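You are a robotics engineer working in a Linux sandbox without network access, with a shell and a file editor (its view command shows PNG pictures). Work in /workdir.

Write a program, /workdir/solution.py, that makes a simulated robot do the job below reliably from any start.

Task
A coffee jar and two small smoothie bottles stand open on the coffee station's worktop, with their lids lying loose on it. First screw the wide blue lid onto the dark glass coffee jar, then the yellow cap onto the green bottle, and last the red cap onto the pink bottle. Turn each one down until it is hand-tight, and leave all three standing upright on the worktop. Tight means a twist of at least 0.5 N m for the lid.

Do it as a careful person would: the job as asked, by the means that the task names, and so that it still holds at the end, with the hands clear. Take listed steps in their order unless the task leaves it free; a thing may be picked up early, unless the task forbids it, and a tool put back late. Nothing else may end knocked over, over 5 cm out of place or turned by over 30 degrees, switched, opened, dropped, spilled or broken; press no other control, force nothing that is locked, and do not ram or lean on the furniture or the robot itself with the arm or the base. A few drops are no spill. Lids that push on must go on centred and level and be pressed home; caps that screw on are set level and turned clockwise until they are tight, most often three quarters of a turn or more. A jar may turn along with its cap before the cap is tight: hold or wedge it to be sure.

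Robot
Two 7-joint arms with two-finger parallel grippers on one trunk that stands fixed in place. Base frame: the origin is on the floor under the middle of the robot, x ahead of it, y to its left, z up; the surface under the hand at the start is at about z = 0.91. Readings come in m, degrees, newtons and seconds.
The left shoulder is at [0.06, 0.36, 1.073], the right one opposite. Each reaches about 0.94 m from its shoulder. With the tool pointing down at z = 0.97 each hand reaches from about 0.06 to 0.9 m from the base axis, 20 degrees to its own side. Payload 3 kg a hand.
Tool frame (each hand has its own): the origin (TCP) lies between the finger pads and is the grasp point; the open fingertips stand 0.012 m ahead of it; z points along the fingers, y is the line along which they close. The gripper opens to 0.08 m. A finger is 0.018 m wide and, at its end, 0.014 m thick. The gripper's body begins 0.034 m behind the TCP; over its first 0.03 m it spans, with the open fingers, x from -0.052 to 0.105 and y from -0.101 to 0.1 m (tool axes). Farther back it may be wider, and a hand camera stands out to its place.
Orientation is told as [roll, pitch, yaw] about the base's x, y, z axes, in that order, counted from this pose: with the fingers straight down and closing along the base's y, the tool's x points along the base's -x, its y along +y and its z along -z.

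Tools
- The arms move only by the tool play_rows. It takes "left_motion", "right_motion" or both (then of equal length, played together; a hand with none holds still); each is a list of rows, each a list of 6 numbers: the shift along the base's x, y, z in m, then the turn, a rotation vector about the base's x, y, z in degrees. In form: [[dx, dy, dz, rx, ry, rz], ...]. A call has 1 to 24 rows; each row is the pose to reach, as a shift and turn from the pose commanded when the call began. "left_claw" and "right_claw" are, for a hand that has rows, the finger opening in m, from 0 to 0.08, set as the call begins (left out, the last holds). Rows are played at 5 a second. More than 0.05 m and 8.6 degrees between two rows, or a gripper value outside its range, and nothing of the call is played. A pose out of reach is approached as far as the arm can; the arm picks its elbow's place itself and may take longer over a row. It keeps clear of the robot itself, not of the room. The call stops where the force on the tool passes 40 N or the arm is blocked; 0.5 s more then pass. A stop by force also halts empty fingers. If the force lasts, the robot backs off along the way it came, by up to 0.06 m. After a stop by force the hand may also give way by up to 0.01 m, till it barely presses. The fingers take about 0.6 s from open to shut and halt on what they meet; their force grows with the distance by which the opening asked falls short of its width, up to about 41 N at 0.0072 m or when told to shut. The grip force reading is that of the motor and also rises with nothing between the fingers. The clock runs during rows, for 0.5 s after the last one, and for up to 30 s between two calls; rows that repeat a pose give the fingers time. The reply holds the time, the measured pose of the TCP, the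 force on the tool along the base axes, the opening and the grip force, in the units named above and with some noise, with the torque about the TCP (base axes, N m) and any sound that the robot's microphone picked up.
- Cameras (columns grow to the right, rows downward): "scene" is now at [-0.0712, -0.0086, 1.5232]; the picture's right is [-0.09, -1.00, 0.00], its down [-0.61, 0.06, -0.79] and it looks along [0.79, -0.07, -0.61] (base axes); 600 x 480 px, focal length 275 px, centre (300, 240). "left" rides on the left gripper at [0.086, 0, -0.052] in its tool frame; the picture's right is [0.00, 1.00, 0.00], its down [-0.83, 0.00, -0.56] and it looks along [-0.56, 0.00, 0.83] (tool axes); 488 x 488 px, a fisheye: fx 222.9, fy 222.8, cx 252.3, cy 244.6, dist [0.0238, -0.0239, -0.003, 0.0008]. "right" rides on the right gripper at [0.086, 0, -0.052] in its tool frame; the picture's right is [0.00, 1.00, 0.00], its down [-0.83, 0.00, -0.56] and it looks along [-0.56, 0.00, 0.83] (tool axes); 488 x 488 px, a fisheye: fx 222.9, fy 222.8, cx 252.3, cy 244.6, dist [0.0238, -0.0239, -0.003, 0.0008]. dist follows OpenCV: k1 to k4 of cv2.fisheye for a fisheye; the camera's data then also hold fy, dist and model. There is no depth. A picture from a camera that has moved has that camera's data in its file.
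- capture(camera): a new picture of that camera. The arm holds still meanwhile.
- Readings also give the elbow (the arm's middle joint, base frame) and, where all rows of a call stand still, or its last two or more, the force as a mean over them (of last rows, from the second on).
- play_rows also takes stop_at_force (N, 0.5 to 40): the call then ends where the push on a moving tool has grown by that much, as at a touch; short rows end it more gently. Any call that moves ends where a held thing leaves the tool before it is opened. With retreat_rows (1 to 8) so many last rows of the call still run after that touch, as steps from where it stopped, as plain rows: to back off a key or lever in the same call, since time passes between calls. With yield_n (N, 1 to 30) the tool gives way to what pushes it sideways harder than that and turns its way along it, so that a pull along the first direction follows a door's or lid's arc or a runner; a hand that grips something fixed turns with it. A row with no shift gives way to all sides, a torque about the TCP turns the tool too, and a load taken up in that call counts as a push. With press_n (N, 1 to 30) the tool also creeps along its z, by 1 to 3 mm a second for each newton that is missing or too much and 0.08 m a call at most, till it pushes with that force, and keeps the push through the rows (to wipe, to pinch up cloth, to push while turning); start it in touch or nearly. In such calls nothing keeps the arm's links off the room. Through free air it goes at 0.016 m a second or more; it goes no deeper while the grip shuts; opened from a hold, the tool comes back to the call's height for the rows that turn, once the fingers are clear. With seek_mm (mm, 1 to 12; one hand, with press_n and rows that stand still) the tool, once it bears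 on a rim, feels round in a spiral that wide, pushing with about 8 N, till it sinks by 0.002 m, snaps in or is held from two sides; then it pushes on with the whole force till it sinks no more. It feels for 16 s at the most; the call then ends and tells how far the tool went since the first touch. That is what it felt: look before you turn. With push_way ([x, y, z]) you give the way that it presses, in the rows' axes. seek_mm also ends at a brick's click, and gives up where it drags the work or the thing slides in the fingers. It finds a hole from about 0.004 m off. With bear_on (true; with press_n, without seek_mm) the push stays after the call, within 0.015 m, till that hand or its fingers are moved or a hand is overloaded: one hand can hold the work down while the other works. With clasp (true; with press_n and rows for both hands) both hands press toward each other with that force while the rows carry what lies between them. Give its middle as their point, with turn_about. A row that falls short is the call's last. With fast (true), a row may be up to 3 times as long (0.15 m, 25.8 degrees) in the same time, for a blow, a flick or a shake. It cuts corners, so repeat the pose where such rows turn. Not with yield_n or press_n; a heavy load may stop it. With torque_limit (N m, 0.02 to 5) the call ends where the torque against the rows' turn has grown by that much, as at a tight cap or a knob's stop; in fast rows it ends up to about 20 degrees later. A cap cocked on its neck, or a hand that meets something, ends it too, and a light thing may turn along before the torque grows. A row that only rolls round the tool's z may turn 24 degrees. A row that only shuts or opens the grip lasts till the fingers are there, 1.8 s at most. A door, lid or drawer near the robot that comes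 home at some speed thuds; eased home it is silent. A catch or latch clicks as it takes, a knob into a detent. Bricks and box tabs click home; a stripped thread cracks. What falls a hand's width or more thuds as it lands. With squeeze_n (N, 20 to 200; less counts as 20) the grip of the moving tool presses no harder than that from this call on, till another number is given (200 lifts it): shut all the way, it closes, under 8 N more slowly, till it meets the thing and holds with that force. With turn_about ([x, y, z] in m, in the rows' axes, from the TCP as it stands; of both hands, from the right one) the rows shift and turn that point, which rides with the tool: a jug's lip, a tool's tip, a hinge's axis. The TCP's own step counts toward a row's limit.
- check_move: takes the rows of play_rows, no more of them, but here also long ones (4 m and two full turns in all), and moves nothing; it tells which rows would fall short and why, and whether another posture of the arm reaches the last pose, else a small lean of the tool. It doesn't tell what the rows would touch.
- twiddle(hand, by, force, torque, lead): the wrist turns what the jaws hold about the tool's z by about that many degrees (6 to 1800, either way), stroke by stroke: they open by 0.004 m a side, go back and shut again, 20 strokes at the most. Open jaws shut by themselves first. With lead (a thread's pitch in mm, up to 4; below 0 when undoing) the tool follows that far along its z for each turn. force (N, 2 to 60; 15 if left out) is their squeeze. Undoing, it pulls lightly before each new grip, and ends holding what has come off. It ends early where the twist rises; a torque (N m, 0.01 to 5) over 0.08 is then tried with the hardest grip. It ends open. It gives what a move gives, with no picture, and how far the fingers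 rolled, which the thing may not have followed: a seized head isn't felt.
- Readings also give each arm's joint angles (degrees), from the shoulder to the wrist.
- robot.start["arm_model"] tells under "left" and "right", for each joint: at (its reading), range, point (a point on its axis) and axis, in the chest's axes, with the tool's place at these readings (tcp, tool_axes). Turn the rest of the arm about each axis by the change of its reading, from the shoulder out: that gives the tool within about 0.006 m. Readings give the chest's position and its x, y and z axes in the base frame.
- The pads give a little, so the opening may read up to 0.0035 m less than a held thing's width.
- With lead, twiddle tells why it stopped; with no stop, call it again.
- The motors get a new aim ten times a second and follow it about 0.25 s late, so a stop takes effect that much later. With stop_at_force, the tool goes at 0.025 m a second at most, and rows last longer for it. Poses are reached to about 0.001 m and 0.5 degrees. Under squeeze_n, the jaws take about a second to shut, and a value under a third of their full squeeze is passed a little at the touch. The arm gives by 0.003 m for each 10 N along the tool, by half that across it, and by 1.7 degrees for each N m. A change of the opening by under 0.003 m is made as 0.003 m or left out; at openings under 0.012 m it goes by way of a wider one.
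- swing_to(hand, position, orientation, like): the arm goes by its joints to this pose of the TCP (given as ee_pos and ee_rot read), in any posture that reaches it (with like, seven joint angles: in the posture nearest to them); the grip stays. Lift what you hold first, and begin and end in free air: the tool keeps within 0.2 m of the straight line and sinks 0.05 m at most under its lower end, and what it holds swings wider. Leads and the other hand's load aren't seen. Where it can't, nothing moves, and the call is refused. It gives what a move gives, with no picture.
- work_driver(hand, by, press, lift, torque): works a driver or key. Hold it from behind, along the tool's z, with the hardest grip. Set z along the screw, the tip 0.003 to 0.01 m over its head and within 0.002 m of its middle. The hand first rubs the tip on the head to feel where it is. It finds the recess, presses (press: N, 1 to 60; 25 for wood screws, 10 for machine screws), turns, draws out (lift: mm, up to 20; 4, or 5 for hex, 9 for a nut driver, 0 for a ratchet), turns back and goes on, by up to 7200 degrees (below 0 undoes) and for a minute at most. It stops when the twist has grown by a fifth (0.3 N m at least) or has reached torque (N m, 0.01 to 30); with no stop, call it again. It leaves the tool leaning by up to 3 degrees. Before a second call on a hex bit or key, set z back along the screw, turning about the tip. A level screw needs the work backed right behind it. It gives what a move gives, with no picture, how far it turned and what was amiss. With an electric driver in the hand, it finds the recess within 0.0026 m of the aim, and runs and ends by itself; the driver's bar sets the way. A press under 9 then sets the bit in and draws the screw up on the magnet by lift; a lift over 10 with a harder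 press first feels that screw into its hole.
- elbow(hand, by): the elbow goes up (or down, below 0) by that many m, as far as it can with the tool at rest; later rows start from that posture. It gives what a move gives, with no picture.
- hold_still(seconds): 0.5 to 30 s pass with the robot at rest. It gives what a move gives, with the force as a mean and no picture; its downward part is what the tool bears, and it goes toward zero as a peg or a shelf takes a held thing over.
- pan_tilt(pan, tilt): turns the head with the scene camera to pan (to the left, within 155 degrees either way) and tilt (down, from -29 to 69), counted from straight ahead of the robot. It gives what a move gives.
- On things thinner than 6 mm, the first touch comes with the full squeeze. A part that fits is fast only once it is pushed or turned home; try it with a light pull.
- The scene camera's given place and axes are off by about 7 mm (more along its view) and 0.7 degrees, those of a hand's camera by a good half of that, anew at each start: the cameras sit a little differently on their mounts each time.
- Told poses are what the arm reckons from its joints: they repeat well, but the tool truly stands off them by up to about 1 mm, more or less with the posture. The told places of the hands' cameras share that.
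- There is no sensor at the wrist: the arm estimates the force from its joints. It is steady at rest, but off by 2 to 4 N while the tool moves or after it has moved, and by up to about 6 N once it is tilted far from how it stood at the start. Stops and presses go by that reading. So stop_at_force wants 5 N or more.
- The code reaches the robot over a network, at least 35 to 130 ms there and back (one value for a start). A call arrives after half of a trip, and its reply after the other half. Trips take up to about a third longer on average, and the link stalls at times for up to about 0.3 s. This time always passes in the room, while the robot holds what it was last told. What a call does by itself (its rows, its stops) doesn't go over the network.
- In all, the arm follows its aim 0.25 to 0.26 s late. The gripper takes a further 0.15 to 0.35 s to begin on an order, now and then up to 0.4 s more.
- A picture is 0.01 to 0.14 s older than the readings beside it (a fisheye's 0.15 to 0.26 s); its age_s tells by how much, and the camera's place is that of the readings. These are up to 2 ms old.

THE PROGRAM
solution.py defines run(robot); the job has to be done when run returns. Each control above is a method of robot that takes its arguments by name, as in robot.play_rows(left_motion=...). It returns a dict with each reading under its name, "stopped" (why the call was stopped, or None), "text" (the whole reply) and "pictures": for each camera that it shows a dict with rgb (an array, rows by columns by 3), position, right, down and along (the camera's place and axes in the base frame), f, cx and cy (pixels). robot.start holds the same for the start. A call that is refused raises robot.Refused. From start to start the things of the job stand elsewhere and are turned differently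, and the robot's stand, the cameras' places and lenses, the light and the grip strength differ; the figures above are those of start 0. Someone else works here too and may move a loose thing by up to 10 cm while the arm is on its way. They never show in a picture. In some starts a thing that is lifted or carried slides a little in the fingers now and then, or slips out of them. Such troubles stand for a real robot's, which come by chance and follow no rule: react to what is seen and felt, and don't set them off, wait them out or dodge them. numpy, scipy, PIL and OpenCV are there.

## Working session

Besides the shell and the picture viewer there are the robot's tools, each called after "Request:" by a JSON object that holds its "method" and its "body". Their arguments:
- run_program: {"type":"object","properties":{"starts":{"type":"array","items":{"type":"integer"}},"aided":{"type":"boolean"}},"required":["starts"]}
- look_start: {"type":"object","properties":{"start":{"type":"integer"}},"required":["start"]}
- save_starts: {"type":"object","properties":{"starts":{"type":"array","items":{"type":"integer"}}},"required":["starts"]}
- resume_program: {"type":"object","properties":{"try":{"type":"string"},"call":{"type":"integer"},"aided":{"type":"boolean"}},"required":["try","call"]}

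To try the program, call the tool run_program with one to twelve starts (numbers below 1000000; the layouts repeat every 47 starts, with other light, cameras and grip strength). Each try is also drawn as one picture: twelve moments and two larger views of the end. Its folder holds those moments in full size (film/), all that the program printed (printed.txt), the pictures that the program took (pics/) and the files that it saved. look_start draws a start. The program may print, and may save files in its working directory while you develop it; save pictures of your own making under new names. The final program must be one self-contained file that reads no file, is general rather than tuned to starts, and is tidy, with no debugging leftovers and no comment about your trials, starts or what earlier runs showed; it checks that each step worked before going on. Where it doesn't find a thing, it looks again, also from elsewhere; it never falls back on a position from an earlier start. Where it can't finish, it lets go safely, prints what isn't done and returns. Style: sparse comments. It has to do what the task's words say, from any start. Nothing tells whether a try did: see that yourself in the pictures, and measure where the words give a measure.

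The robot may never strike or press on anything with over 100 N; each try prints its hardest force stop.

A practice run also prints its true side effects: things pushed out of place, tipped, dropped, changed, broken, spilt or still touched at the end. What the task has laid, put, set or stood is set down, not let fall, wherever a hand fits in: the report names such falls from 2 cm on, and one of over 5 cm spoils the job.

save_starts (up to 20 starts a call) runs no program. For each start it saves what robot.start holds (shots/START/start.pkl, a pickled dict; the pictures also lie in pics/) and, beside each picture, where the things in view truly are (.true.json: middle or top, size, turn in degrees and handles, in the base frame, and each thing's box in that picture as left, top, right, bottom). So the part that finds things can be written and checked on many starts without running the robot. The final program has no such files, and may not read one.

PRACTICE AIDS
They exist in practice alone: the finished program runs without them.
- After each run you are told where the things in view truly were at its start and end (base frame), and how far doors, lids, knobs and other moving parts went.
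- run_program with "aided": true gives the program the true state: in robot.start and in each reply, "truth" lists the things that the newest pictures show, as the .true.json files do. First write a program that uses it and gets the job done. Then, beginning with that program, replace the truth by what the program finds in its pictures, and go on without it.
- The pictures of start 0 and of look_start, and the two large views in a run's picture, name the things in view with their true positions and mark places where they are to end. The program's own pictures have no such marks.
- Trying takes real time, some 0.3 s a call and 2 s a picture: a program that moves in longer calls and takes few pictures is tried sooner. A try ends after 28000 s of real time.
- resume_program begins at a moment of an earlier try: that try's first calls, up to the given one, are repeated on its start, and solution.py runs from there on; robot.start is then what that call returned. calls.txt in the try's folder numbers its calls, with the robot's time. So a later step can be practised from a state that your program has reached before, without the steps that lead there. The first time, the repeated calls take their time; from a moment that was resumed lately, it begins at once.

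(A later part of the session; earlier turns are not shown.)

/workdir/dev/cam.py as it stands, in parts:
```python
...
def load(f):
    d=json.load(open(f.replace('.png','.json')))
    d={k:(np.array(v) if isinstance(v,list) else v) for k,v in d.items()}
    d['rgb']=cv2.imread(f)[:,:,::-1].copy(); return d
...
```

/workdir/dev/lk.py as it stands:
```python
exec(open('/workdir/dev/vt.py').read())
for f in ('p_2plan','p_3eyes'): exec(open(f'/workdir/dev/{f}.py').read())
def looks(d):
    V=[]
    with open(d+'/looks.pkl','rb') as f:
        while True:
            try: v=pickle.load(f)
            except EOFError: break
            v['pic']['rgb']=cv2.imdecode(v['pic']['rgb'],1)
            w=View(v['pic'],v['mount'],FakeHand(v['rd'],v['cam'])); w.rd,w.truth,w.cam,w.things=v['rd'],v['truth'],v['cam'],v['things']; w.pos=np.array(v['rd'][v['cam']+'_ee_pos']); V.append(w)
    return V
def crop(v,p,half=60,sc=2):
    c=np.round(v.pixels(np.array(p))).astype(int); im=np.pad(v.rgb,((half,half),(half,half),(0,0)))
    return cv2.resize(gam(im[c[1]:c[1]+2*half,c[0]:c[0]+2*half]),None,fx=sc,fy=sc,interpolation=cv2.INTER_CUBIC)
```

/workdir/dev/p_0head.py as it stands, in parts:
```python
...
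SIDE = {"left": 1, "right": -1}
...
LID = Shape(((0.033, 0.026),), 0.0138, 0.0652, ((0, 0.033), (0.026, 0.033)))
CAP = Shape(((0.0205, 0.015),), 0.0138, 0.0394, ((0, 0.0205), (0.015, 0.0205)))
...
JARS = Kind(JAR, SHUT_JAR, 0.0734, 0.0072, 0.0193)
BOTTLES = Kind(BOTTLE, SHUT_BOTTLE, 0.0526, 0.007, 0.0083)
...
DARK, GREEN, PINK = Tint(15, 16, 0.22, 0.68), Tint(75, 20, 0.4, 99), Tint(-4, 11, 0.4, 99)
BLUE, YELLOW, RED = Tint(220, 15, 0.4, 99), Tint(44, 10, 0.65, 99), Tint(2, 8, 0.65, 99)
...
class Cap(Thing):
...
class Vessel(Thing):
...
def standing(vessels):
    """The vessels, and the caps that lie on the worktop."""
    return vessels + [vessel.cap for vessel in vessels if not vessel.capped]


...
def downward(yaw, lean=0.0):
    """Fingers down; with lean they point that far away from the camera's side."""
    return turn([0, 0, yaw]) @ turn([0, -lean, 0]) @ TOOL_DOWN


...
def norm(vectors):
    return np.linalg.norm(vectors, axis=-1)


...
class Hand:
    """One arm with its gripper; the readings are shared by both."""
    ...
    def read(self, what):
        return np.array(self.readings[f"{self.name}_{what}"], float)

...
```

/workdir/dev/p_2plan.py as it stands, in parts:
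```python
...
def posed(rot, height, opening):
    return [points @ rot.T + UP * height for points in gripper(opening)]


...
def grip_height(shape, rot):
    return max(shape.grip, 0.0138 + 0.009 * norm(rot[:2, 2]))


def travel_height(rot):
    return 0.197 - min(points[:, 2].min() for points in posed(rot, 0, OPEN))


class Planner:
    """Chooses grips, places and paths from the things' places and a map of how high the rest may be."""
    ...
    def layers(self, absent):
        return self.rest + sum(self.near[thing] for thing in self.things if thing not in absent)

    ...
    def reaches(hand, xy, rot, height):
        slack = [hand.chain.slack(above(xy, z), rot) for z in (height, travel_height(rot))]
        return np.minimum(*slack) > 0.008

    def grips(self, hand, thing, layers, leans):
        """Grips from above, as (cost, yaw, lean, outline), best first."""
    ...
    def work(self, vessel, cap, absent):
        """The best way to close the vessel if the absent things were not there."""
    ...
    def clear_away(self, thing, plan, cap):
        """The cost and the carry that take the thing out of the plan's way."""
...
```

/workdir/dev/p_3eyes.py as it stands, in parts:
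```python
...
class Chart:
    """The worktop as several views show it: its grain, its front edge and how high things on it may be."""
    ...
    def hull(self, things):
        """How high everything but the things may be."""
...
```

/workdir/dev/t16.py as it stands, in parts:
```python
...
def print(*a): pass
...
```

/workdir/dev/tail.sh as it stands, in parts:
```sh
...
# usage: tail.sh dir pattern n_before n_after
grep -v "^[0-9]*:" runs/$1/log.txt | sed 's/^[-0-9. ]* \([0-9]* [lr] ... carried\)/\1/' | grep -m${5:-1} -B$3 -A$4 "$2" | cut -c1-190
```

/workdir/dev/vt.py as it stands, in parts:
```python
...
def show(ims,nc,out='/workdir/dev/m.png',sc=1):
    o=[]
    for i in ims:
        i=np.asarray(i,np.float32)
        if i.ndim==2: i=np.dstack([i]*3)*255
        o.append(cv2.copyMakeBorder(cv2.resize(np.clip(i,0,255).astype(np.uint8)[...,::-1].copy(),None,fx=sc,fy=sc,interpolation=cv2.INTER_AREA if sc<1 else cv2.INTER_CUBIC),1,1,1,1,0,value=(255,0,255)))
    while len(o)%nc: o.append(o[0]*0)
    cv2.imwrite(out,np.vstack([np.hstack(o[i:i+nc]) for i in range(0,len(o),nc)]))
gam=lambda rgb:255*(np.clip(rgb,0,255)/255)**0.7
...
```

Request:
{"method": "run_program", "body": {"starts": [26,15,20,21,1,17,23,19,18,9], "aided": true}}

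```text
start 26: the program ran to its end; ended at 257 s after 163 calls; force stops 0; side effects: none; picture: runs/052_start26/film.png
truly, at the start (base frame, m): coffee jar middle [0.818, -0.161, 0.991], turned -52.0 degrees; smoothie bottle middle [0.761, 0.01, 0.984], turned -25.0 degrees; smoothie bottle middle [0.791, 0.168, 0.984], turned 62.0 degrees; lid middle [0.68, 0.1, 0.917], turned 90.0 degrees; lid middle [0.69, -0.22, 0.923], turned 90.0 degrees; slice of bread middle [0.725, 0.311, 0.923]; side plate middle [0.725, 0.31, 0.92], turned 90.0 degrees; lid middle [0.68, -0.09, 0.917], turned 90.0 degrees
truly, at the end (base frame, m): coffee jar middle [0.679, -0.013, 0.991], turned -52.0 degrees; smoothie bottle middle [0.778, 0.053, 0.984], turned -25.0 degrees; smoothie bottle middle [0.791, 0.168, 0.984], turned 62.0 degrees; lid middle [0.68, -0.09, 0.917], turned 90.0 degrees; sugar bowl lid middle [0.885, 0.025, 0.986], turned 90.0 degrees; lid middle [0.854, -0.116, 0.923], turned 104.0 degrees; sugar bowl middle [0.885, 0.025, 0.942], turned 90.0 degrees; lid middle [0.68, 0.1, 0.917], turned 90.0 degrees; kettle switch middle [0.94, -0.167, 0.948], turned to 0.0 degrees (shut 0.0, open 14.0); kettle middle [1.036, -0.143, 1.024], turned -90.0 degrees; kettle base middle [1.036, -0.112, 0.921], turned -90.0 degrees; pod coffee brewer lid middle [0.966, 0.245, 1.156], turned to -0.0 degrees (shut 0.0, open 100.0); brewer water tank middle [1.089, 0.118, 1.007], turned 90.0 degrees; coffee pod middle [0.72, 0.49, 0.928], turned -90.0 degrees; slice of bread middle [0.725, 0.311, 0.923]; side plate middle [0.725, 0.31, 0.92], turned 90.0 degrees
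truly, parts that move: pod coffee brewer lid turns from 0 (shut) to 100 (open) degrees: -0 at the start, -0 to -0 on the way, -0 at the end; toaster browning dial turns from 0 (shut) to 250 (open) degrees: 100 at the start, 100 to 100 on the way, 100 at the end; toaster lever slides from 0 (shut) to 76 (open) mm: -0 at the start, -0 to -0 on the way, -0 at the end; toaster cancel button slides from 0 (shut) to 2 (open) mm: -0 at the start, -0 to -0 on the way, -0 at the end; pod coffee brewer power button slides from 0 (shut) to 3 (open) mm: -0 at the start, -0 to -0 on the way, -0 at the end; pod coffee brewer brew button slides from 0 (shut) to 3 (open) mm: -0 at the start, -0 to -0 on the way, -0 at the end; kettle lid turns from 0 (shut) to 82 (open) degrees: -0 at the start, -0 to -0 on the way, -0 at the end; kettle switch turns from 0 (shut) to 14 (open) degrees: 0 at the start, 0 to 0 on the way, 0 at the end
CRASH OverflowError('cannot convert float infinity to integer') [('run', 1416), ('_run', 1439), ('close', 1299), ('arrange', 1086), ('next_step', 662)]

start 15: the program ran to its end; ended at 219 s after 132 calls; force stops 0; side effects: none; picture: runs/052_start15/film.png
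truly, at the start (base frame, m): coffee jar middle [0.826, -0.211, 0.991], turned -34.0 degrees; smoothie bottle middle [0.602, -0.075, 0.984], turned 78.0 degrees; smoothie bottle middle [0.774, 0.074, 0.984], turned -79.0 degrees; slice of bread middle [0.676, 0.261, 0.923]; side plate middle [0.675, 0.26, 0.92], turned 90.0 degrees; lid middle [0.63, 0.05, 0.917], turned 90.0 degrees; lid middle [0.64, -0.27, 0.923], turned 90.0 degrees; pod coffee brewer lid middle [0.916, 0.195, 1.156], turned to -0.0 degrees (shut 0.0, open 100.0); coffee pod middle [0.69, 0.38, 0.928], turned -90.0 degrees; lid middle [0.63, -0.14, 0.917], turned 90.0 degrees; coffee pod middle [0.67, 0.44, 0.928], turned -90.0 degrees
truly, at the end (base frame, m): coffee jar middle [0.826, -0.211, 0.991], turned -34.0 degrees; smoothie bottle middle [0.622, -0.033, 0.984], turned 78.0 degrees; smoothie bottle middle [0.774, 0.074, 0.984], turned -79.0 degrees; sugar bowl lid middle [0.835, -0.025, 0.986], turned 90.0 degrees; lid middle [0.763, -0.071, 0.917], turned 92.0 degrees; sugar bowl middle [0.835, -0.025, 0.942], turned 90.0 degrees; lid middle [0.63, 0.05, 0.917], turned 90.0 degrees; pod coffee brewer lid middle [0.916, 0.195, 1.156], turned to -0.0 degrees (shut 0.0, open 100.0); slice of bread middle [0.676, 0.261, 0.923]; side plate middle [0.675, 0.26, 0.92], turned 90.0 degrees; lid middle [0.64, -0.27, 0.923], turned 90.0 degrees; brewer water tank middle [1.039, 0.068, 1.007], turned 90.0 degrees; kettle middle [0.986, -0.193, 1.024], turned -90.0 degrees; pod coffee brewer middle [0.978, 0.138, 1.027], turned -90.0 degrees; kettle base middle [0.986, -0.162, 0.921], turned -90.0 degrees; top coffee station drawer middle [0.812, 0.18, 0.787], slid to 0.0 (shut 0.0, open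 0.475)
truly, parts that move: pod coffee brewer lid turns from 0 (shut) to 100 (open) degrees: -0 at the start, -0 to -0 on the way, -0 at the end; toaster browning dial turns from 0 (shut) to 250 (open) degrees: 100 at the start, 100 to 100 on the way, 100 at the end; toaster lever slides from 0 (shut) to 76 (open) mm: -0 at the start, -0 to -0 on the way, -0 at the end; toaster cancel button slides from 0 (shut) to 2 (open) mm: -0 at the start, -0 to -0 on the way, -0 at the end; pod coffee brewer power button slides from 0 (shut) to 3 (open) mm: -0 at the start, -0 to -0 on the way, -0 at the end; pod coffee brewer brew button slides from 0 (shut) to 3 (open) mm: -0 at the start, -0 to -0 on the way, -0 at the end; kettle lid turns from 0 (shut) to 82 (open) degrees: -0 at the start, -0 to -0 on the way, -0 at the end; kettle switch turns from 0 (shut) to 14 (open) degrees: 0 at the start, 0 to 0 on the way, 0 at the end
CRASH OverflowError('cannot convert float infinity to integer') [('run', 1416), ('_run', 1439), ('close', 1299), ('arrange', 1086), ('next_step', 662)]

start 20: the program ran to its end; ended at 349 s after 224 calls; force stops 0; side effects: smoothie bottle/cap is still touched; picture: runs/052_start20/film.png
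truly, at the start (base frame, m): coffee jar middle [0.86, -0.185, 0.991], turned 122.0 degrees; smoothie bottle middle [0.719, 0.017, 0.984], turned -138.0 degrees; smoothie bottle middle [0.842, 0.175, 0.984], turned -51.0 degrees; lid middle [0.69, -0.22, 0.923], turned 90.0 degrees; lid middle [0.68, -0.09, 0.917], turned 90.0 degrees; lid middle [0.68, 0.1, 0.917], turned 90.0 degrees; slice of bread middle [0.725, 0.311, 0.923]; side plate middle [0.725, 0.31, 0.92], turned 90.0 degrees
truly, at the end (base frame, m): coffee jar middle [0.86, -0.185, 0.991], turned 122.0 degrees; smoothie bottle middle [0.681, 0.031, 0.984], turned -138.0 degrees; smoothie bottle middle [0.842, 0.175, 0.984], turned -51.0 degrees; lid middle [0.45, -0.45, 1.241], turned 151.0 degrees; coffee pod middle [0.72, 0.49, 0.928], turned -90.0 degrees; coffee pod middle [0.74, 0.43, 0.928], turned -90.0 degrees; slice of bread middle [0.725, 0.311, 0.923]
truly, parts that move: pod coffee brewer lid turns from 0 (shut) to 100 (open) degrees: -0 at the start, -0 to -0 on the way, -0 at the end; toaster browning dial turns from 0 (shut) to 250 (open) degrees: 100 at the start, 100 to 100 on the way, 100 at the end; toaster lever slides from 0 (shut) to 76 (open) mm: -0 at the start, -0 to -0 on the way, -0 at the end; toaster cancel button slides from 0 (shut) to 2 (open) mm: -0 at the start, -0 to -0 on the way, -0 at the end; pod coffee brewer power button slides from 0 (shut) to 3 (open) mm: -0 at the start, -0 to -0 on the way, -0 at the end; pod coffee brewer brew button slides from 0 (shut) to 3 (open) mm: -0 at the start, -0 to -0 on the way, -0 at the end; kettle lid turns from 0 (shut) to 82 (open) degrees: -0 at the start, -0 to -0 on the way, -0 at the end; kettle switch turns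 from 0 (shut) to 14 (open) degrees: 0 at the start, 0 to 0 on the way, 0 at the end

start 21: the program ran to its end; ended at 415 s after 270 calls; force stops 0; side effects: smoothie bottle/cap was dropped, not set down; picture: runs/052_start21/film.png
truly, at the start (base frame, m): coffee jar middle [0.767, -0.175, 0.991], turned -83.0 degrees; smoothie bottle middle [0.602, 0.0, 0.984], turned -84.0 degrees; smoothie bottle middle [0.736, 0.115, 0.984], turned -143.0 degrees; lid middle [0.64, -0.22, 0.923], turned 90.0 degrees; pod coffee brewer lid middle [0.916, 0.245, 1.156], turned to -0.0 degrees (shut 0.0, open 100.0); lid middle [0.63, -0.09, 0.917], turned 90.0 degrees; slice of bread middle [0.676, 0.31, 0.923]; side plate middle [0.675, 0.31, 0.92], turned 90.0 degrees; kettle switch middle [0.889, -0.167, 0.948], turned to 0.0 degrees (shut 0.0, open 14.0); lid middle [0.63, 0.1, 0.917], turned 90.0 degrees; kettle lid middle [0.987, -0.115, 1.125], turned to -0.0 degrees (shut 0.0, open 82.0); coffee pod middle [0.69, 0.43, 0.928], turned -90.0 degrees; sugar bowl lid middle [0.835, 0.025, 0.986], turned 90.0 degrees; kettle middle [0.986, -0.143, 1.024], turned -90.0 degrees; pod coffee brewer brew button middle [1.016, 0.205, 1.147], slid to -0.0 (shut 0.0, open 0.003); pod coffee brewer power button middle [1.016, 0.285, 1.147], slid to -0.0 (shut 0.0, open 0.003)
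truly, at the end (base frame, m): coffee jar middle [0.767, -0.175, 0.991], turned -83.0 degrees; smoothie bottle middle [0.627, -0.037, 0.984], turned -85.0 degrees; smoothie bottle middle [0.775, 0.219, 0.984], turned -143.0 degrees; sugar bowl lid middle [0.835, 0.025, 0.986], turned 90.0 degrees; sugar bowl middle [0.835, 0.025, 0.942], turned 90.0 degrees; lid middle [0.63, 0.1, 0.917], turned 90.0 degrees; lid middle [0.886, 0.096, 0.917], turned -54.0 degrees; kettle lid middle [0.987, -0.115, 1.125], turned to -0.0 degrees (shut 0.0, open 82.0); brewer water tank middle [1.039, 0.118, 1.007], turned 90.0 degrees; slice of bread middle [0.676, 0.31, 0.923]; kettle switch middle [0.889, -0.167, 0.948], turned to 0.0 degrees (shut 0.0, open 14.0); pod coffee brewer middle [0.979, 0.188, 1.027], turned -90.0 degrees; side plate middle [0.675, 0.31, 0.92], turned 90.0 degrees; kettle middle [0.986, -0.143, 1.024], turned -90.0 degrees; kettle base middle [0.986, -0.112, 0.921], turned -90.0 degrees; lid middle [0.64, -0.22, 0.923], turned 90.0 degrees
truly, parts that move: pod coffee brewer lid turns from 0 (shut) to 100 (open) degrees: -0 at the start, -0 to -0 on the way, -0 at the end; kettle switch turns from 0 (shut) to 14 (open) degrees: 0 at the start, 0 to 0 on the way, 0 at the end; kettle lid turns from 0 (shut) to 82 (open) degrees: -0 at the start, -0 to -0 on the way, -0 at the end; pod coffee brewer brew button slides from 0 (shut) to 3 (open) mm: -0 at the start, -0 to -0 on the way, -0 at the end; pod coffee brewer power button slides from 0 (shut) to 3 (open) mm: -0 at the start, -0 to -0 on the way, -0 at the end; toaster browning dial turns from 0 (shut) to 250 (open) degrees: 100 at the start, 100 to 100 on the way, 100 at the end; toaster lever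 slides from 0 (shut) to 76 (open) mm: -0 at the start, -0 to -0 on the way, -0 at the end; toaster cancel button slides from 0 (shut) to 2 (open) mm: -0 at the start, -0 to -0 on the way, -0 at the end
CRASH OverflowError('cannot convert float infinity to integer') [('run', 1416), ('_run', 1439), ('close', 1299), ('arrange', 1086), ('next_step', 662)]

start 1: the program ran to its end; ended at 744 s after 441 calls; force stops 0; side effects: smoothie bottle/cap was dropped, not set down; picture: runs/052_start1/film.png
truly, at the start (base frame, m): coffee jar middle [0.833, -0.283, 0.991], turned 28.0 degrees; smoothie bottle middle [0.719, -0.06, 0.984], turned -137.0 degrees; smoothie bottle middle [0.787, 0.03, 0.984], turned 14.0 degrees; lid middle [0.69, -0.27, 0.923], turned 90.0 degrees; lid middle [0.68, -0.14, 0.917], turned 90.0 degrees; lid middle [0.68, 0.05, 0.917], turned 90.0 degrees
truly, at the end (base frame, m): coffee jar middle [0.833, -0.283, 0.991], turned 28.0 degrees; smoothie bottle middle [0.797, -0.11, 0.984], turned -136.0 degrees; smoothie bottle middle [0.675, -0.069, 0.984], turned 14.0 degrees; sugar bowl lid middle [0.885, -0.025, 0.986], turned 90.0 degrees; lid middle [0.858, 0.034, 0.917], turned 138.0 degrees; sugar bowl middle [0.885, -0.025, 0.942], turned 90.0 degrees; lid middle [0.68, -0.14, 0.917], turned 90.0 degrees; slice of bread middle [0.726, 0.26, 0.923]; side plate middle [0.725, 0.26, 0.92], turned 90.0 degrees; kettle lid middle [1.037, -0.165, 1.125], turned to -0.0 degrees (shut 0.0, open 82.0); kettle switch middle [0.939, -0.217, 0.948], turned to 0.0 degrees (shut 0.0, open 14.0); brewer water tank middle [1.089, 0.068, 1.007], turned 90.0 degrees; pod coffee brewer middle [1.029, 0.138, 1.027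], turned -90.0 degrees; kettle middle [1.036, -0.193, 1.024], turned -90.0 degrees; top coffee station drawer middle [0.863, 0.179, 0.787], slid to 0.0 (shut 0.0, open 0.475); lid middle [0.666, -0.343, 0.923], turned 90.0 degrees
truly, parts that move: pod coffee brewer lid turns from 0 (shut) to 100 (open) degrees: -0 at the start, -0 to -0 on the way, -0 at the end; toaster browning dial turns from 0 (shut) to 250 (open) degrees: 100 at the start, 100 to 100 on the way, 100 at the end; toaster lever slides from 0 (shut) to 76 (open) mm: -0 at the start, -0 to -0 on the way, -0 at the end; toaster cancel button slides from 0 (shut) to 2 (open) mm: -0 at the start, -0 to -0 on the way, -0 at the end; pod coffee brewer power button slides from 0 (shut) to 3 (open) mm: -0 at the start, -0 to -0 on the way, -0 at the end; pod coffee brewer brew button slides from 0 (shut) to 3 (open) mm: -0 at the start, -0 to -0 on the way, -0 at the end; kettle lid turns from 0 (shut) to 82 (open) degrees: -0 at the start, -0 to -0 on the way, -0 at the end; kettle switch turns from 0 (shut) to 14 (open) degrees: 0 at the start, 0 to 0 on the way, 0 at the end
CRASH OverflowError('cannot convert float infinity to integer') [('run', 1416), ('_run', 1439), ('close', 1299), ('arrange', 1086), ('next_step', 662)]

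start 17: the program ran to its end; ended at 699 s after 362 calls; force stops 0; side effects: smoothie bottle was pushed out of place; picture: runs/052_start17/film.png
truly, at the start (base frame, m): coffee jar middle [0.727, -0.177, 0.991], turned -94.0 degrees; smoothie bottle middle [0.735, -0.071, 0.984], turned 170.0 degrees; smoothie bottle middle [0.804, 0.304, 0.984], turned -73.0 degrees; slice of bread middle [0.676, 0.261, 0.923]; pod coffee brewer lid middle [0.916, 0.195, 1.156], turned to -0.0 degrees (shut 0.0, open 100.0); side plate middle [0.675, 0.26, 0.92], turned 90.0 degrees; lid middle [0.64, -0.27, 0.923], turned 90.0 degrees; coffee pod middle [0.69, 0.38, 0.928], turned -90.0 degrees; coffee pod middle [0.67, 0.44, 0.928], turned -90.0 degrees; lid middle [0.63, -0.14, 0.917], turned 90.0 degrees; lid middle [0.63, 0.05, 0.917], turned 90.0 degrees; toaster browning dial middle [0.857, 0.37, 0.948], turned to 100.0 degrees (shut 0.0, open 250.0); kettle lid middle [0.987, -0.165, 1.125], turned to -0.0 degrees (shut 0.0, open 82.0)
truly, at the end (base frame, m): coffee jar middle [0.727, -0.177, 0.991], turned -94.0 degrees; smoothie bottle middle [0.735, -0.071, 0.984], turned 170.0 degrees; smoothie bottle middle [0.621, -0.073, 0.984], turned -73.0 degrees; coffee pod middle [0.67, 0.44, 0.928], turned -90.0 degrees; coffee pod middle [0.69, 0.38, 0.928], turned -90.0 degrees; lid middle [0.64, -0.27, 0.923], turned 90.0 degrees; slice of bread middle [0.676, 0.261, 0.923]; side plate middle [0.675, 0.26, 0.92], turned 90.0 degrees
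truly, parts that move: pod coffee brewer lid turns from 0 (shut) to 100 (open) degrees: -0 at the start, -0 to -0 on the way, -0 at the end; toaster browning dial turns from 0 (shut) to 250 (open) degrees: 100 at the start, 100 to 100 on the way, 100 at the end; kettle lid turns from 0 (shut) to 82 (open) degrees: -0 at the start, -0 to -0 on the way, -0 at the end; toaster lever slides from 0 (shut) to 76 (open) mm: -0 at the start, -0 to -0 on the way, -0 at the end; pod coffee brewer power button slides from 0 (shut) to 3 (open) mm: -0 at the start, -0 to -0 on the way, -0 at the end; pod coffee brewer brew button slides from 0 (shut) to 3 (open) mm: -0 at the start, -0 to -0 on the way, -0 at the end; toaster cancel button slides from 0 (shut) to 2 (open) mm: -0 at the start, -0 to -0 on the way, -0 at the end; kettle switch turns from 0 (shut) to 14 (open) degrees: 0 at the start, 0 to 0 on the way, 0 at the end

start 23: the program ran to its end; ended at 1332 s after 821 calls; force stops 1, the hardest at 40 N; side effects: smoothie bottle/cap was dropped, not set down; picture: runs/052_start23/film.png
truly, at the start (base frame, m): coffee jar middle [0.695, -0.188, 0.991], turned -159.0 degrees; smoothie bottle middle [0.59, -0.048, 0.984], turned -129.0 degrees; smoothie bottle middle [0.749, 0.239, 0.984], turned 84.0 degrees; lid middle [0.58, 0.05, 0.917], turned 90.0 degrees; pod coffee brewer lid middle [0.866, 0.195, 1.156], turned to -0.0 degrees (shut 0.0, open 100.0); slice of bread middle [0.626, 0.26, 0.923]; side plate middle [0.625, 0.26, 0.92], turned 90.0 degrees; lid middle [0.59, -0.27, 0.923], turned 90.0 degrees; sugar bowl lid middle [0.785, -0.025, 0.986], turned 90.0 degrees; lid middle [0.58, -0.14, 0.917], turned 90.0 degrees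; coffee pod middle [0.64, 0.38, 0.928], turned -90.0 degrees; sugar bowl middle [0.785, -0.025, 0.942], turned 90.0 degrees; pod coffee brewer brew button middle [0.966, 0.155, 1.147], slid to -0.0 (shut 0.0, open 0.003); coffee pod middle [0.62, 0.44, 0.928], turned -90.0 degrees; pod coffee brewer power button middle [0.966, 0.235, 1.147], slid to -0.0 (shut 0.0, open 0.003); toaster browning dial middle [0.808, 0.37, 0.948], turned to 100.0 degrees (shut 0.0, open 250.0)
truly, at the end (base frame, m): coffee jar middle [0.696, -0.259, 0.991], turned -158.0 degrees; smoothie bottle middle [0.708, 0.165, 0.984], turned -128.0 degrees; smoothie bottle middle [0.575, 0.14, 0.984], turned 76.0 degrees; coffee pod middle [0.62, 0.44, 0.928], turned -90.0 degrees; coffee pod middle [0.64, 0.38, 0.928], turned -90.0 degrees; lid middle [0.59, -0.27, 0.923], turned 90.0 degrees; slice of bread middle [0.626, 0.26, 0.923]; side plate middle [0.625, 0.26, 0.92], turned 90.0 degrees
truly, parts that move: pod coffee brewer lid turns from 0 (shut) to 100 (open) degrees: -0 at the start, -0 to -0 on the way, -0 at the end; pod coffee brewer brew button slides from 0 (shut) to 3 (open) mm: -0 at the start, -0 to -0 on the way, -0 at the end; pod coffee brewer power button slides from 0 (shut) to 3 (open) mm: -0 at the start, -0 to -0 on the way, -0 at the end; toaster browning dial turns from 0 (shut) to 250 (open) degrees: 100 at the start, 100 to 100 on the way, 100 at the end; toaster lever slides from 0 (shut) to 76 (open) mm: -0 at the start, -0 to -0 on the way, -0 at the end; toaster cancel button slides from 0 (shut) to 2 (open) mm: -0 at the start, -0 to -0 on the way, -0 at the end; kettle lid turns from 0 (shut) to 82 (open) degrees: -0 at the start, -0 to -0 on the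 way, -0 at the end; kettle switch turns from 0 (shut) to 14 (open) degrees: 0 at the start, 0 to 0 on the way, 0 at the end

start 19: the program ran to its end; ended at 925 s after 526 calls; force stops 0; side effects: none; picture: runs/052_start19/film.png
truly, at the start (base frame, m): coffee jar middle [0.796, -0.243, 0.991], turned 6.0 degrees; smoothie bottle middle [0.656, -0.037, 0.984], turned -90.0 degrees; smoothie bottle middle [0.755, 0.129, 0.984], turned -70.0 degrees; slice of bread middle [0.676, 0.261, 0.923]; side plate middle [0.675, 0.26, 0.92], turned 90.0 degrees; pod coffee brewer lid middle [0.916, 0.195, 1.156], turned to -0.0 degrees (shut 0.0, open 100.0); coffee pod middle [0.69, 0.38, 0.928], turned -90.0 degrees; lid middle [0.63, 0.05, 0.917], turned 90.0 degrees; coffee pod middle [0.67, 0.44, 0.928], turned -90.0 degrees; lid middle [0.64, -0.27, 0.923], turned 90.0 degrees; toaster browning dial middle [0.857, 0.37, 0.948], turned to 100.0 degrees (shut 0.0, open 250.0); lid middle [0.63, -0.14, 0.917], turned 90.0 degrees; pod coffee brewer power button middle [1.016, 0.235, 1.147], slid to -0.0 (shut 0.0, open 0.003); sugar bowl lid middle [0.835, -0.025, 0.986], turned 90.0 degrees
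truly, at the end (base frame, m): coffee jar middle [0.63, -0.066, 0.991], turned 6.0 degrees; smoothie bottle middle [0.724, 0.012, 0.984], turned -90.0 degrees; smoothie bottle middle [0.755, 0.129, 0.984], turned -70.0 degrees; coffee pod middle [0.67, 0.44, 0.928], turned -90.0 degrees; coffee pod middle [0.69, 0.38, 0.928], turned -90.0 degrees; slice of bread middle [0.676, 0.261, 0.923]; side plate middle [0.675, 0.26, 0.92], turned 90.0 degrees
truly, parts that move: pod coffee brewer lid turns from 0 (shut) to 100 (open) degrees: -0 at the start, -0 to -0 on the way, -0 at the end; toaster browning dial turns from 0 (shut) to 250 (open) degrees: 100 at the start, 100 to 100 on the way, 100 at the end; pod coffee brewer power button slides from 0 (shut) to 3 (open) mm: -0 at the start, -0 to -0 on the way, -0 at the end; toaster lever slides from 0 (shut) to 76 (open) mm: -0 at the start, -0 to -0 on the way, -0 at the end; toaster cancel button slides from 0 (shut) to 2 (open) mm: -0 at the start, -0 to -0 on the way, -0 at the end; kettle lid turns from 0 (shut) to 82 (open) degrees: -0 at the start, -0 to -0 on the way, -0 at the end; kettle switch turns from 0 (shut) to 14 (open) degrees: 0 at the start, 0 to 0 on the way, 0 at the end; pod coffee brewer brew button slides from 0 (shut) to 3 (open) mm: -0 at the start, -0 to -0 on the way, -0 at the end

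start 18: the program ran to its end; ended at 897 s after 519 calls; force stops 1, the hardest at 40 N; side effects: smoothie bottle/cap was dropped, not set down; picture: runs/052_start18/film.png
truly, at the start (base frame, m): coffee jar middle [0.853, -0.214, 0.991], turned 135.0 degrees; smoothie bottle middle [0.686, -0.004, 0.984], turned -178.0 degrees; smoothie bottle middle [0.755, 0.116, 0.984], turned -88.0 degrees; lid middle [0.69, -0.22, 0.923], turned 90.0 degrees; lid middle [0.68, 0.1, 0.917], turned 90.0 degrees; lid middle [0.68, -0.09, 0.917], turned 90.0 degrees; slice of bread middle [0.725, 0.311, 0.923]; side plate middle [0.725, 0.31, 0.92], turned 90.0 degrees; coffee pod middle [0.74, 0.43, 0.928], turned -90.0 degrees; coffee pod middle [0.72, 0.49, 0.928], turned -90.0 degrees; pod coffee brewer lid middle [0.966, 0.245, 1.156], turned to -0.0 degrees (shut 0.0, open 100.0)
truly, at the end (base frame, m): coffee jar middle [0.853, -0.214, 0.991], turned 135.0 degrees; smoothie bottle middle [0.675, -0.023, 0.984], turned -178.0 degrees; smoothie bottle middle [0.776, 0.191, 0.984], turned -89.0 degrees; coffee pod middle [0.72, 0.49, 0.928], turned -90.0 degrees; coffee pod middle [0.74, 0.43, 0.928], turned -90.0 degrees; slice of bread middle [0.725, 0.311, 0.923]
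truly, parts that move: pod coffee brewer lid turns from 0 (shut) to 100 (open) degrees: -0 at the start, -0 to -0 on the way, -0 at the end; toaster browning dial turns from 0 (shut) to 250 (open) degrees: 100 at the start, 100 to 100 on the way, 100 at the end; toaster lever slides from 0 (shut) to 76 (open) mm: -0 at the start, -0 to -0 on the way, -0 at the end; toaster cancel button slides from 0 (shut) to 2 (open) mm: -0 at the start, -0 to -0 on the way, -0 at the end; pod coffee brewer power button slides from 0 (shut) to 3 (open) mm: -0 at the start, -0 to -0 on the way, -0 at the end; pod coffee brewer brew button slides from 0 (shut) to 3 (open) mm: -0 at the start, -0 to -0 on the way, -0 at the end; kettle lid turns from 0 (shut) to 82 (open) degrees: -0 at the start, -0 to -0 on the way, -0 at the end; kettle switch turns from 0 (shut) to 14 (open) degrees: 0 at the start, 0 to 0 on the way, 0 at the end

start 9: the program ran to its end; ended at 1348 s after 791 calls; force stops 0; side effects: coffee jar/cap was dropped, not set down; picture: runs/052_start9/film.png
truly, at the start (base frame, m): coffee jar middle [0.793, -0.112, 0.991], turned 91.0 degrees; smoothie bottle middle [0.664, 0.034, 0.984], turned -14.0 degrees; smoothie bottle middle [0.749, 0.178, 0.984], turned -15.0 degrees; pod coffee brewer lid middle [0.866, 0.245, 1.156], turned to -0.0 degrees (shut 0.0, open 100.0); slice of bread middle [0.625, 0.311, 0.923]; side plate middle [0.625, 0.31, 0.92], turned 90.0 degrees; coffee pod middle [0.64, 0.43, 0.928], turned -90.0 degrees; pod coffee brewer power button middle [0.966, 0.285, 1.147], slid to -0.0 (shut 0.0, open 0.003); pod coffee brewer brew button middle [0.966, 0.205, 1.147], slid to -0.0 (shut 0.0, open 0.003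); lid middle [0.58, 0.1, 0.917], turned 90.0 degrees; lid middle [0.59, -0.22, 0.923], turned 90.0 degrees; toaster browning dial middle [0.807, 0.42, 0.948], turned to 100.0 degrees (shut 0.0, open 250.0); coffee pod middle [0.62, 0.49, 0.928], turned -90.0 degrees; sugar bowl lid middle [0.785, 0.025, 0.986], turned 90.0 degrees; pod coffee brewer middle [0.928, 0.188, 1.027], turned -90.0 degrees; toaster lever middle [0.917, 0.45, 1.036], slid to -0.0 (shut 0.0, open 0.076)
truly, at the end (base frame, m): coffee jar middle [0.574, -0.017, 0.991], turned 91.0 degrees; smoothie bottle middle [0.664, 0.034, 0.984], turned -14.0 degrees; smoothie bottle middle [0.749, 0.178, 0.984], turned -15.0 degrees; coffee pod middle [0.62, 0.49, 0.928], turned -90.0 degrees; coffee pod middle [0.64, 0.43, 0.928], turned -90.0 degrees; slice of bread middle [0.625, 0.311, 0.923]; side plate middle [0.625, 0.31, 0.92], turned 90.0 degrees; lid middle [0.564, -0.196, 0.923], turned -117.0 degrees
truly, parts that move: pod coffee brewer lid turns from 0 (shut) to 100 (open) degrees: -0 at the start, -0 to -0 on the way, -0 at the end; pod coffee brewer power button slides from 0 (shut) to 3 (open) mm: -0 at the start, -0 to -0 on the way, -0 at the end; pod coffee brewer brew button slides from 0 (shut) to 3 (open) mm: -0 at the start, -0 to -0 on the way, -0 at the end; toaster browning dial turns from 0 (shut) to 250 (open) degrees: 100 at the start, 100 to 100 on the way, 100 at the end; toaster lever slides from 0 (shut) to 76 (open) mm: -0 at the start, -0 to -0 on the way, -0 at the end; toaster cancel button slides from 0 (shut) to 2 (open) mm: -0 at the start, -0 to -0 on the way, -0 at the end; kettle lid turns from 0 (shut) to 82 (open) degrees: -0 at the start, -0 to -0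 on the way, -0 at the end; kettle switch turns from 0 (shut) to 14 (open) degrees: 0 at the start, 0 to 0 on the way, 0 at the end
```

```bash
cd /workdir && for s in 26 15 21 1 20; do echo "== $s"; grep -v "second\|sight \[\|^ *File\|^    [a-z~^ ]\|Traceback" runs/052_start$s/log.txt | sed 's/^[-0-9. ]* \([0-9]* [lr] [a-z]* carr\)/\1/' | tail -9 | cut -c1-170; grep "second" runs/052_start$s/log.txt | tail -6 | awk '{printf "%s%s %s %s; ", $3,$4,$5,$6}'; echo; grep axis runs/052_start$s/log.txt; done; cat dev/drops.py; python dev/drops.py | tail -30
```

```text
== 26
 158 r cof pinpoint [678.6 -11.9] p[676 -11.4 1118.7] F[-1.1 -0.1 -2.4] w79.9/0 c[3 -1.6 -127.7] y-52 t0
 181 r blu took p[689.1 -218.1 924] F[1.3 0.4 -0.8] w65.6/21 l[0.9 -0.9 -1] y90 t0
 186 r blu over p[678.6 -12.5 1118.6] F[-0.4 -0.7 -2.3] w65.6/21 c[0.4 -0.5 -127.6] y-52 t0 l[1.4 -0.5 -0.6] y121 t1
SEAT 186 [1]
DROP [720 -250] [([680.0, -90.0, 917.0], 0), ([854.0, -116.0, 923.0], 180), ([680.0, 100.0, 917.0], 0)]
  Again: test drop
    _run(robot)
OverflowError: cannot convert float infinity to integer

pin[800 168] 0.61; gre[784 52] 0.48; cof[684 -16] 0.69; blu[848 -116] 0.77; yel[676 -88] 0.8; red[676 100] 0.77; 
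     eyes 29 blu [852.5 -114.9] axis 3220 [-2.36 -0.85] 0.91 [0.32 -0.95] 
== 15
 115 r gre pinpoint [623.2 -33.8] p[623.8 -31.9 1118.6] F[-0.1 0.2 -1] w80.0/0 s[-1.8 -1.1 -134.6] y78 t0
 138 r yel took p[630.2 -140.7 923.3] F[-0.4 0.4 0.3] w40.0/21 l[-0.2 0.7 -5.3] y90 t0
 144 r yel over p[623.2 -34.1 1119.4] F[0 -1.7 0.7] w40.0/21 s[-1.2 1.1 -135.4] y78 t0 l[0.8 0.1 -6.4] y19 t0
SEAT 144 [0]
DROP [681 -188] [([640.0, -270.0, 923.0], 0), ([763.0, -71.0, 917.0], 0), ([630.0, 50.0, 917.0], 0)]
  Again: test drop
    _run(robot)
OverflowError: cannot convert float infinity to integer

pin[788 76] 0.58; gre[624 -36] 0.54; cof[848 -204] 0.41; blu[640 -268] 0.79; yel[760 -72] 0.79; red[628 48] 0.73; 
     eyes 28 yel [763.4 -72] axis 1308 [2.27 0.21] 0.82 [-0.98 -0.22] 
== 21
 311 l gre pinpoint [628.8 -35.6] p[628.4 -35.9 1119.3] F[-0.6 -1.4 -0.7] w79.6/0 s[-1.4 -1.1 -135.3] y-85 t0
 339 l yel took p[664.4 169.8 923.4] F[0.1 -1.8 0.4] w40.0/20 l[-1.4 -0.8 -5.4] y27 t0
 345 l yel over p[628.1 -35.7 1118.9] F[0.7 -2 -1.1] w40.0/20 s[-1.1 -1.3 -134.9] y-85 t0 l[-1.1 -0.3 -5.9] y-33 t0
SEAT 345 [0]
DROP [701 170] [([630.0, 100.0, 917.0], 0), ([886.0, 96.0, 917.0], 0)]
  Again: test drop
    _run(robot)
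OverflowError: cannot convert float infinity to integer

pin[788 224] 0.64; gre[628 -40] 0.6; cof[784 -168] 0.62; blu[640 -216] 0.8; yel[884 96] 0.67; red[632 100] 0.74; 
     eyes 28 yel [664.7 168.7] axis 1191 [1.99 1.31] 0.9 [-0.89 -0.46] 
     eyes 49 yel [885.8 96.8] axis 1474 [-4.19 1.33] 0.83 [-0.46 -0.89] 
== 1
 640 l pin pinpoint [675.6 -68.8] p[676.3 -67.4 1118.3] F[-1.1 -1.4 0.4] w80.1/0 s[-1.3 -1.6 -134.3] y14 t0
 664 l red took p[700.6 71.4 923.4] F[-1.3 -0.2 -0.3] w39.6/19 l[-0.6 0.6 -5.4] y154 t0
 672 l red over p[676.5 -69.1 1119.7] F[-1 -0.8 1] w39.6/18 s[-1.5 0.1 -135.7] y14 t0 l[0.5 1.1 -5.7] y-101 t0
SEAT 672 [0]
DROP [709 130] [([858.0, 34.0, 917.0], 0), ([680.0, -140.0, 917.0], 0), ([666.0, -343.0, 923.0], 0)]
  Again: test drop
    _run(robot)
OverflowError: cannot convert float infinity to integer

pin[680 -72] 0.55; gre[808 -108] 0.67; cof[848 -280] 0.74; blu[664 -344] 0.79; yel[680 -140] 0.84; red[856 32] 0.79; 
     eyes 29 red [739 -248.1] axis 664 [-0.24 -0.47] 0.55 [-0.93 0.37] 
     eyes 30 red [738.8 -248.6] axis 365 [2.03 -3.4] 0.48 [-0.83 0.56] 
     eyes 79 red [860.5 33.1] axis 1465 [-3.82 3.68] 0.78 [-0.44 -0.9] 
== 20
   plan green bottle 30 None
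 110 r gre pinpoint [682.9 30.9] p[678.9 30.1 1118.8] F[-0.3 -0.6 -1.4] w79.9/0 s[2.1 0.9 -134.8] y-138 t0
 133 r yel took p[680.7 -88.9 923.2] F[0.1 -0.4 -1.1] w39.8/21 l[-0.7 -1.1 -5.2] y90 t0
   STOP right 135 [681 -87 1119] stopped in row 8 (right hand): the held thing left the tool; the commanded pose is now the measured one [-1.5 -1.9 0.1]
  Again: the right hand was stopped: stopped in row 8 (right hand): the held thing left the tool; the commanded pose is now the measured one
  Again: the yellow cap is not in sight
  Again: the yellow cap is not in sight
  Again: the yellow cap is not in sight
  Again: the yellow cap is not in sight
yel[748 -40] 0.07; pin[860 184] 0.57; gre[684 32] 0.53; cof[872 -196] 0.46; blu[688 -220] 0.8; yel[744 564] 0.09; 
import re,sys,glob,pickle,numpy as np,os
for d in sorted(glob.glob('runs/0*_start*')):
    if not os.path.exists(d+'/looks.pkl') or not os.path.exists(d+'/log.txt'): continue
    L=open(d+'/log.txt').read().splitlines(); ev=[]; took=None
    for l in L:
        if ' took p' in l: took=l
        m=re.search(r'STOP (\w+) (\d+) \[(.*?)\].*\((\w+) hand\): the held thing left',l)
        if m and m[1]==m[4] and took: ev.append((int(m[2]),np.array(m[3].split(),float),took))
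    if not ev: continue
    V=[]
    with open(d+'/looks.pkl','rb') as f:
        while True:
            try: v=pickle.load(f); V.append((v['rd']['t'],v['truth']))
            except EOFError: break
    for t,p,took in ev:
        def lids(a,b):
            o={}
            for tt,T in V:
                if a<tt<b:
                    for x in T or []:
                        if x['name']=='lid': o[tuple(np.round(x['centre'],2))]=x
            return o
        w=took.split(); t0=int(w[0]); p0=np.array(re.search(r' p\[(.*?)\]',took)[1].split(),float)
        bef=lids(0,t); aft=lids(t,t+75)
        new=[(np.round(np.array(x['centre'])*1000).tolist(),x['tilt']) for k,x in aft.items() if k not in bef]
        print(d[5:],w[2],'took',p0[:2].round(),'dt',t-t0,'stop',p,'->',new)
027_start0 yel took [580. -89.] dt 2 stop [ 581.  -89. 1065.] -> [([562.0, -99.0, 917.0], 180)]
027_start2 blu took [ 640. -269.] dt 3 stop [ 633. -184. 1119.] -> [([639.0, -228.0, 923.0], 0)]
027_start2 blu took [ 638. -227.] dt 2 stop [ 638. -227. 1058.] -> [([631.0, -223.0, 923.0], 0)]
027_start7 blu took [ 641. -169.] dt 3 stop [ 636.  -83. 1119.] -> [([634.0, -98.0, 923.0], 0)]
037_start16 red took [630.  51.] dt 1 stop [ 630.   51. 1032.] -> [([639.0, 38.0, 917.0], 0)]
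037_start24 red took [580. 100.] dt 841 stop [ 570.  -26. 1057.] -> []
040_start32 red took [631. 100.] dt 3 stop [ 631.   83. 1119.] -> [([648.0, 126.0, 917.0], 180)]
040_start32 red took [650. 126.] dt 41 stop [ 623.  124. 1119.] -> [([634.0, 137.0, 917.0], 0)]
040_start35 blu took [ 641. -270.] dt 2 stop [ 640. -270. 1058.] -> [([645.0, -263.0, 923.0], 0)]
040_start35 blu took [ 644. -262.] dt 2 stop [ 644. -259. 1119.] -> [([708.0, -170.0, 923.0], 0)]
040_start40 red took [582.  49.] dt 2 stop [ 581.   49. 1056.] -> [([559.0, 78.0, 917.0], 0)]
044_start39 blu took [ 690. -218.] dt 3 stop [ 684. -109. 1119.] -> [([686.0, -142.0, 923.0], 0)]
044_start43 red took [629. 102.] dt 5 stop [ 642.  -10. 1120.] -> [([589.0, 43.0, 917.0], 180)]
044_start44 yel took [628. -89.] dt 3 stop [ 626.   22. 1120.] -> [([652.0, -30.0, 917.0], 0)]
049_start2 blu took [ 639. -269.] dt 3 stop [ 640. -266. 1119.] -> [([652.0, -331.0, 943.0], 90)]
051_start1 red took [681.  50.] dt 3 stop [ 682.   51. 1113.] -> [([800.0, 5.0, 917.0], 180)]
051_start9 blu took [ 673. -131.] dt 11 stop [ 650. -254. 1121.] -> [([705.0, -212.0, 923.0], 0)]
051_start9 blu took [ 640. -190.] dt 9 stop [ 621. -233. 1142.] -> [([799.0, -152.0, 923.0], 180)]
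052_start20 yel took [681. -89.] dt 2 stop [ 681.  -87. 1119.] -> [([451.0, -450.0, 1242.0], 180), ([610.0, -369.0, 1222.0], 180), ([660.0, -210.0, 1202.0], 180), ([630.0, -110.0, 1182.0], 180), ([472.0, -101.0, 1193.0], 165), ([508.0, -300.0, 1232.0], 160)]
052_start9 blu took [ 590. -218.] dt 2 stop [ 590. -218. 1040.] -> [([584.0, -229.0, 923.0], 0)]
052_start9 blu took [ 639. -188.] dt 9 stop [ 620. -232. 1142.] -> []
052_start9 blu took [ 567. -191.] dt 2 stop [ 567. -191. 1034.] -> []
```

```bash
cd /workdir && cat > dev/t20.py <<'E'
import sys
exec(open('/workdir/dev/lk.py').read())
V=looks(sys.argv[1]); idx=[int(a) for a in sys.argv[2:]]
for i in idx:
    v=V[i]; print(i, v.cam, round(v.rd['t']), (v.pos*1000).round(), 'w', v.rd[v.cam+'_gripper_width'], v.rd[v.cam+'_grasp_force'], [(t['name'][:4], np.round(1000*(np.array(t['centre'])-v.pos)).tolist(), t['tilt'],t['yaw']) for t in v.truth or [] if t['name'] in ('lid',) and norm(t['centre']-v.pos)<.1])
show([gam(V[i].rgb) for i in idx],min(3,len(idx)))
E
python dev/t20.py runs/052_start20 16 22 23; grep -n " 13[3-9]\.\| 14[0-9]\." runs/052_start20/calls.txt; tail -3 runs/052_start20/printed.txt
```

```text
16 right 124 [680. -90. 970.] w 0.067 0.1 [('lid', [0.0, -1.0, -53.0], 0, 90.0)]
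22 right 184 [ 610. -370. 1230.] w 0.0079 0.1 [('lid', [0.0, 1.0, -8.0], 180, -139.0)]
23 right 187 [ 660. -210. 1210.] w 0.0079 0.0 [('lid', [0.0, 0.0, -8.0], 180, -109.0)]
85:85 134.8 s play_rows
86:86 136.7 s play_rows
87:87 140.7 s play_rows
88:88 144.4 s play_rows
89:89 147.2 s play_rows
```

View /workdir/dev/m.png

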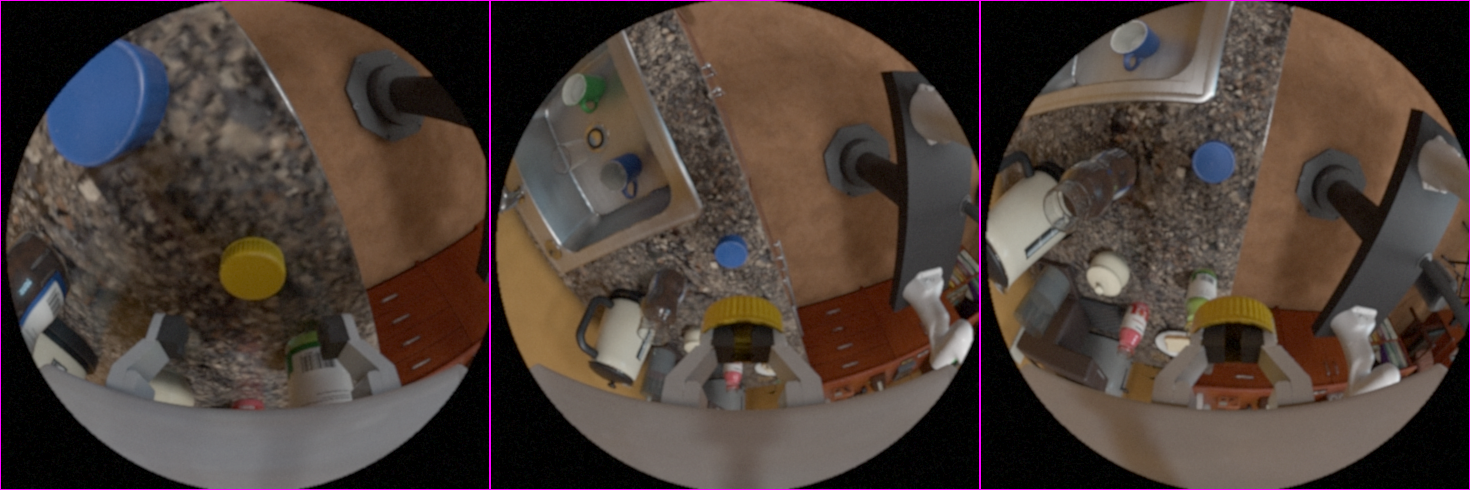

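```bash
cd /workdir; cat > dev/t23.py <<'E'
exec(open('/workdir/dev/lk.py').read())
import re,builtins
Chart.second=0
class R: pass
def state(d,e):
    """planner state at the survey that ended with look e"""
    V=looks('/workdir/runs/'+d); mounts={v.cam:v.mount for v in V}
    for v in V: v.mount=mounts[v.cam]
    C=Chart(V[e-9:e+1])
    r=R(); r.start=pickle.load(open('/workdir/shots/%d/start.pkl'%(int(d.split('start')[1])%47),'rb')); H=[Hand(r,r.start,n) for n in SIDE]
    Vs=[Vessel("coffee jar", JARS, DARK, Cap("blue lid", LID, BLUE)),Vessel("green bottle", BOTTLES, GREEN, Cap("yellow cap", CAP, YELLOW)),Vessel("pink bottle", BOTTLES, PINK, Cap("red cap", CAP, RED))]
    xy={n:p for n,s,p in V[e+1].things}
    for t in standing(Vs): t.xy=xy[t.name]
    return H,Vs,C,V
if __name__=='__main__':
    H,Vs,C,V=state('052_start15',27)
    P=Planner(H,standing(Vs),C.hull(standing(Vs)),C.edge)
    cap=Vs[1].cap
    for h in H: print(h.name,[(round(c),y,l) for c,y,l,_ in P.grips(h,cap,P.layers([cap]),(0,10,20,30,40))][:8])
    for lean in (0,10,20,30,40,50):
        print(lean,[max([x for x in np.arange(.6,1.1,.004) for h in H for yaw in range(-60,61,15) if P.reaches(h,np.array([x,y]),downward(yaw,lean),.02)]).round(3) for y in (0,.1,.2)], round(travel_height(downward(0,lean)),3), round(min(p[:,2].min() for p in posed(downward(0,lean),grip_height(CAP,downward(0,lean)),.07)),4))
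    pl=P.work(Vs[1],cap,(cap,)); print(pl.cost); print(P.clear_away(cap,pl,cap)[0])
E
python dev/t23.py; python dev/t20.py runs/052_start1 29 30; grep -B3 -A12 "axis 664" runs/052_start1/log.txt | grep -v second | cut -c1-160
```

```text
left [(8737, np.int64(-15), 20), (10913, np.int64(-30), 20), (12803, np.int64(-15), 30), (13583, np.int64(0), 30), (14700, np.int64(-30), 30), (14798, np.int64(-15), 40), (15626, np.int64(0), 40), (16224, np.int64(15), 30)]
right [(1210, np.int64(45), 30), (1212, np.int64(45), 40), (1220, np.int64(45), 20), (1244, np.int64(45), 10), (2261, np.int64(-15), 10), (3388, np.int64(0), 10), (4006, np.int64(-30), 10), (5253, np.int64(60), 10)]
0 [np.float64(0.716), np.float64(0.764), np.float64(0.792)] 0.209 0.0018
10 [np.float64(0.764), np.float64(0.808), np.float64(0.832)] 0.21 0.002
20 [np.float64(0.808), np.float64(0.848), np.float64(0.872)] 0.211 0.0025
30 [np.float64(0.844), np.float64(0.88), np.float64(0.904)] 0.22 -0.0048
40 [np.float64(0.868), np.float64(0.908), np.float64(0.932)] 0.238 -0.0219
50 [np.float64(0.892), np.float64(0.928), np.float64(0.952)] 0.256 -0.0379
10.062260819406347
12470.119514465332
29 right 269 [ 779. -324. 1119.] w 0.0797 0.0 []
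30 right 273 [ 781. -324. 1120.] w 0.0797 0.0 []
     eyes 29 red [739 -248.1] axis 664 [-0.24 -0.47] 0.55 [-0.93 0.37] 
     eyes 30 red [738.8 -248.6] axis 365 [2.03 -3.4] 0.48 [-0.83 0.56] 
   plan pink bottle 516 ('green bottle', array([0.8, -0.108]))
     eyes 41 gre [789.1 -176.3] sight [1.5 1.5] 0.45 0.0 0.0 
 383 r gre took p[790.7 -174.6 1057] F[-1.7 3.4 -1] w33.8/31 s[-2.7 -0.4 -73] y-136 t1
-1.0 -1.4 -2.7 -2.7 -3.3 -2.2 -1.0 -2.2  396 r gre carried p[799.4 -107.7 1057] F[-2.2 0.3 -0.8] w61.9/0 s[-2.4 -2.3 -73] y-136 t0
   plan pink bottle 358 ('blue lid', array([0.668, -0.344]))
```

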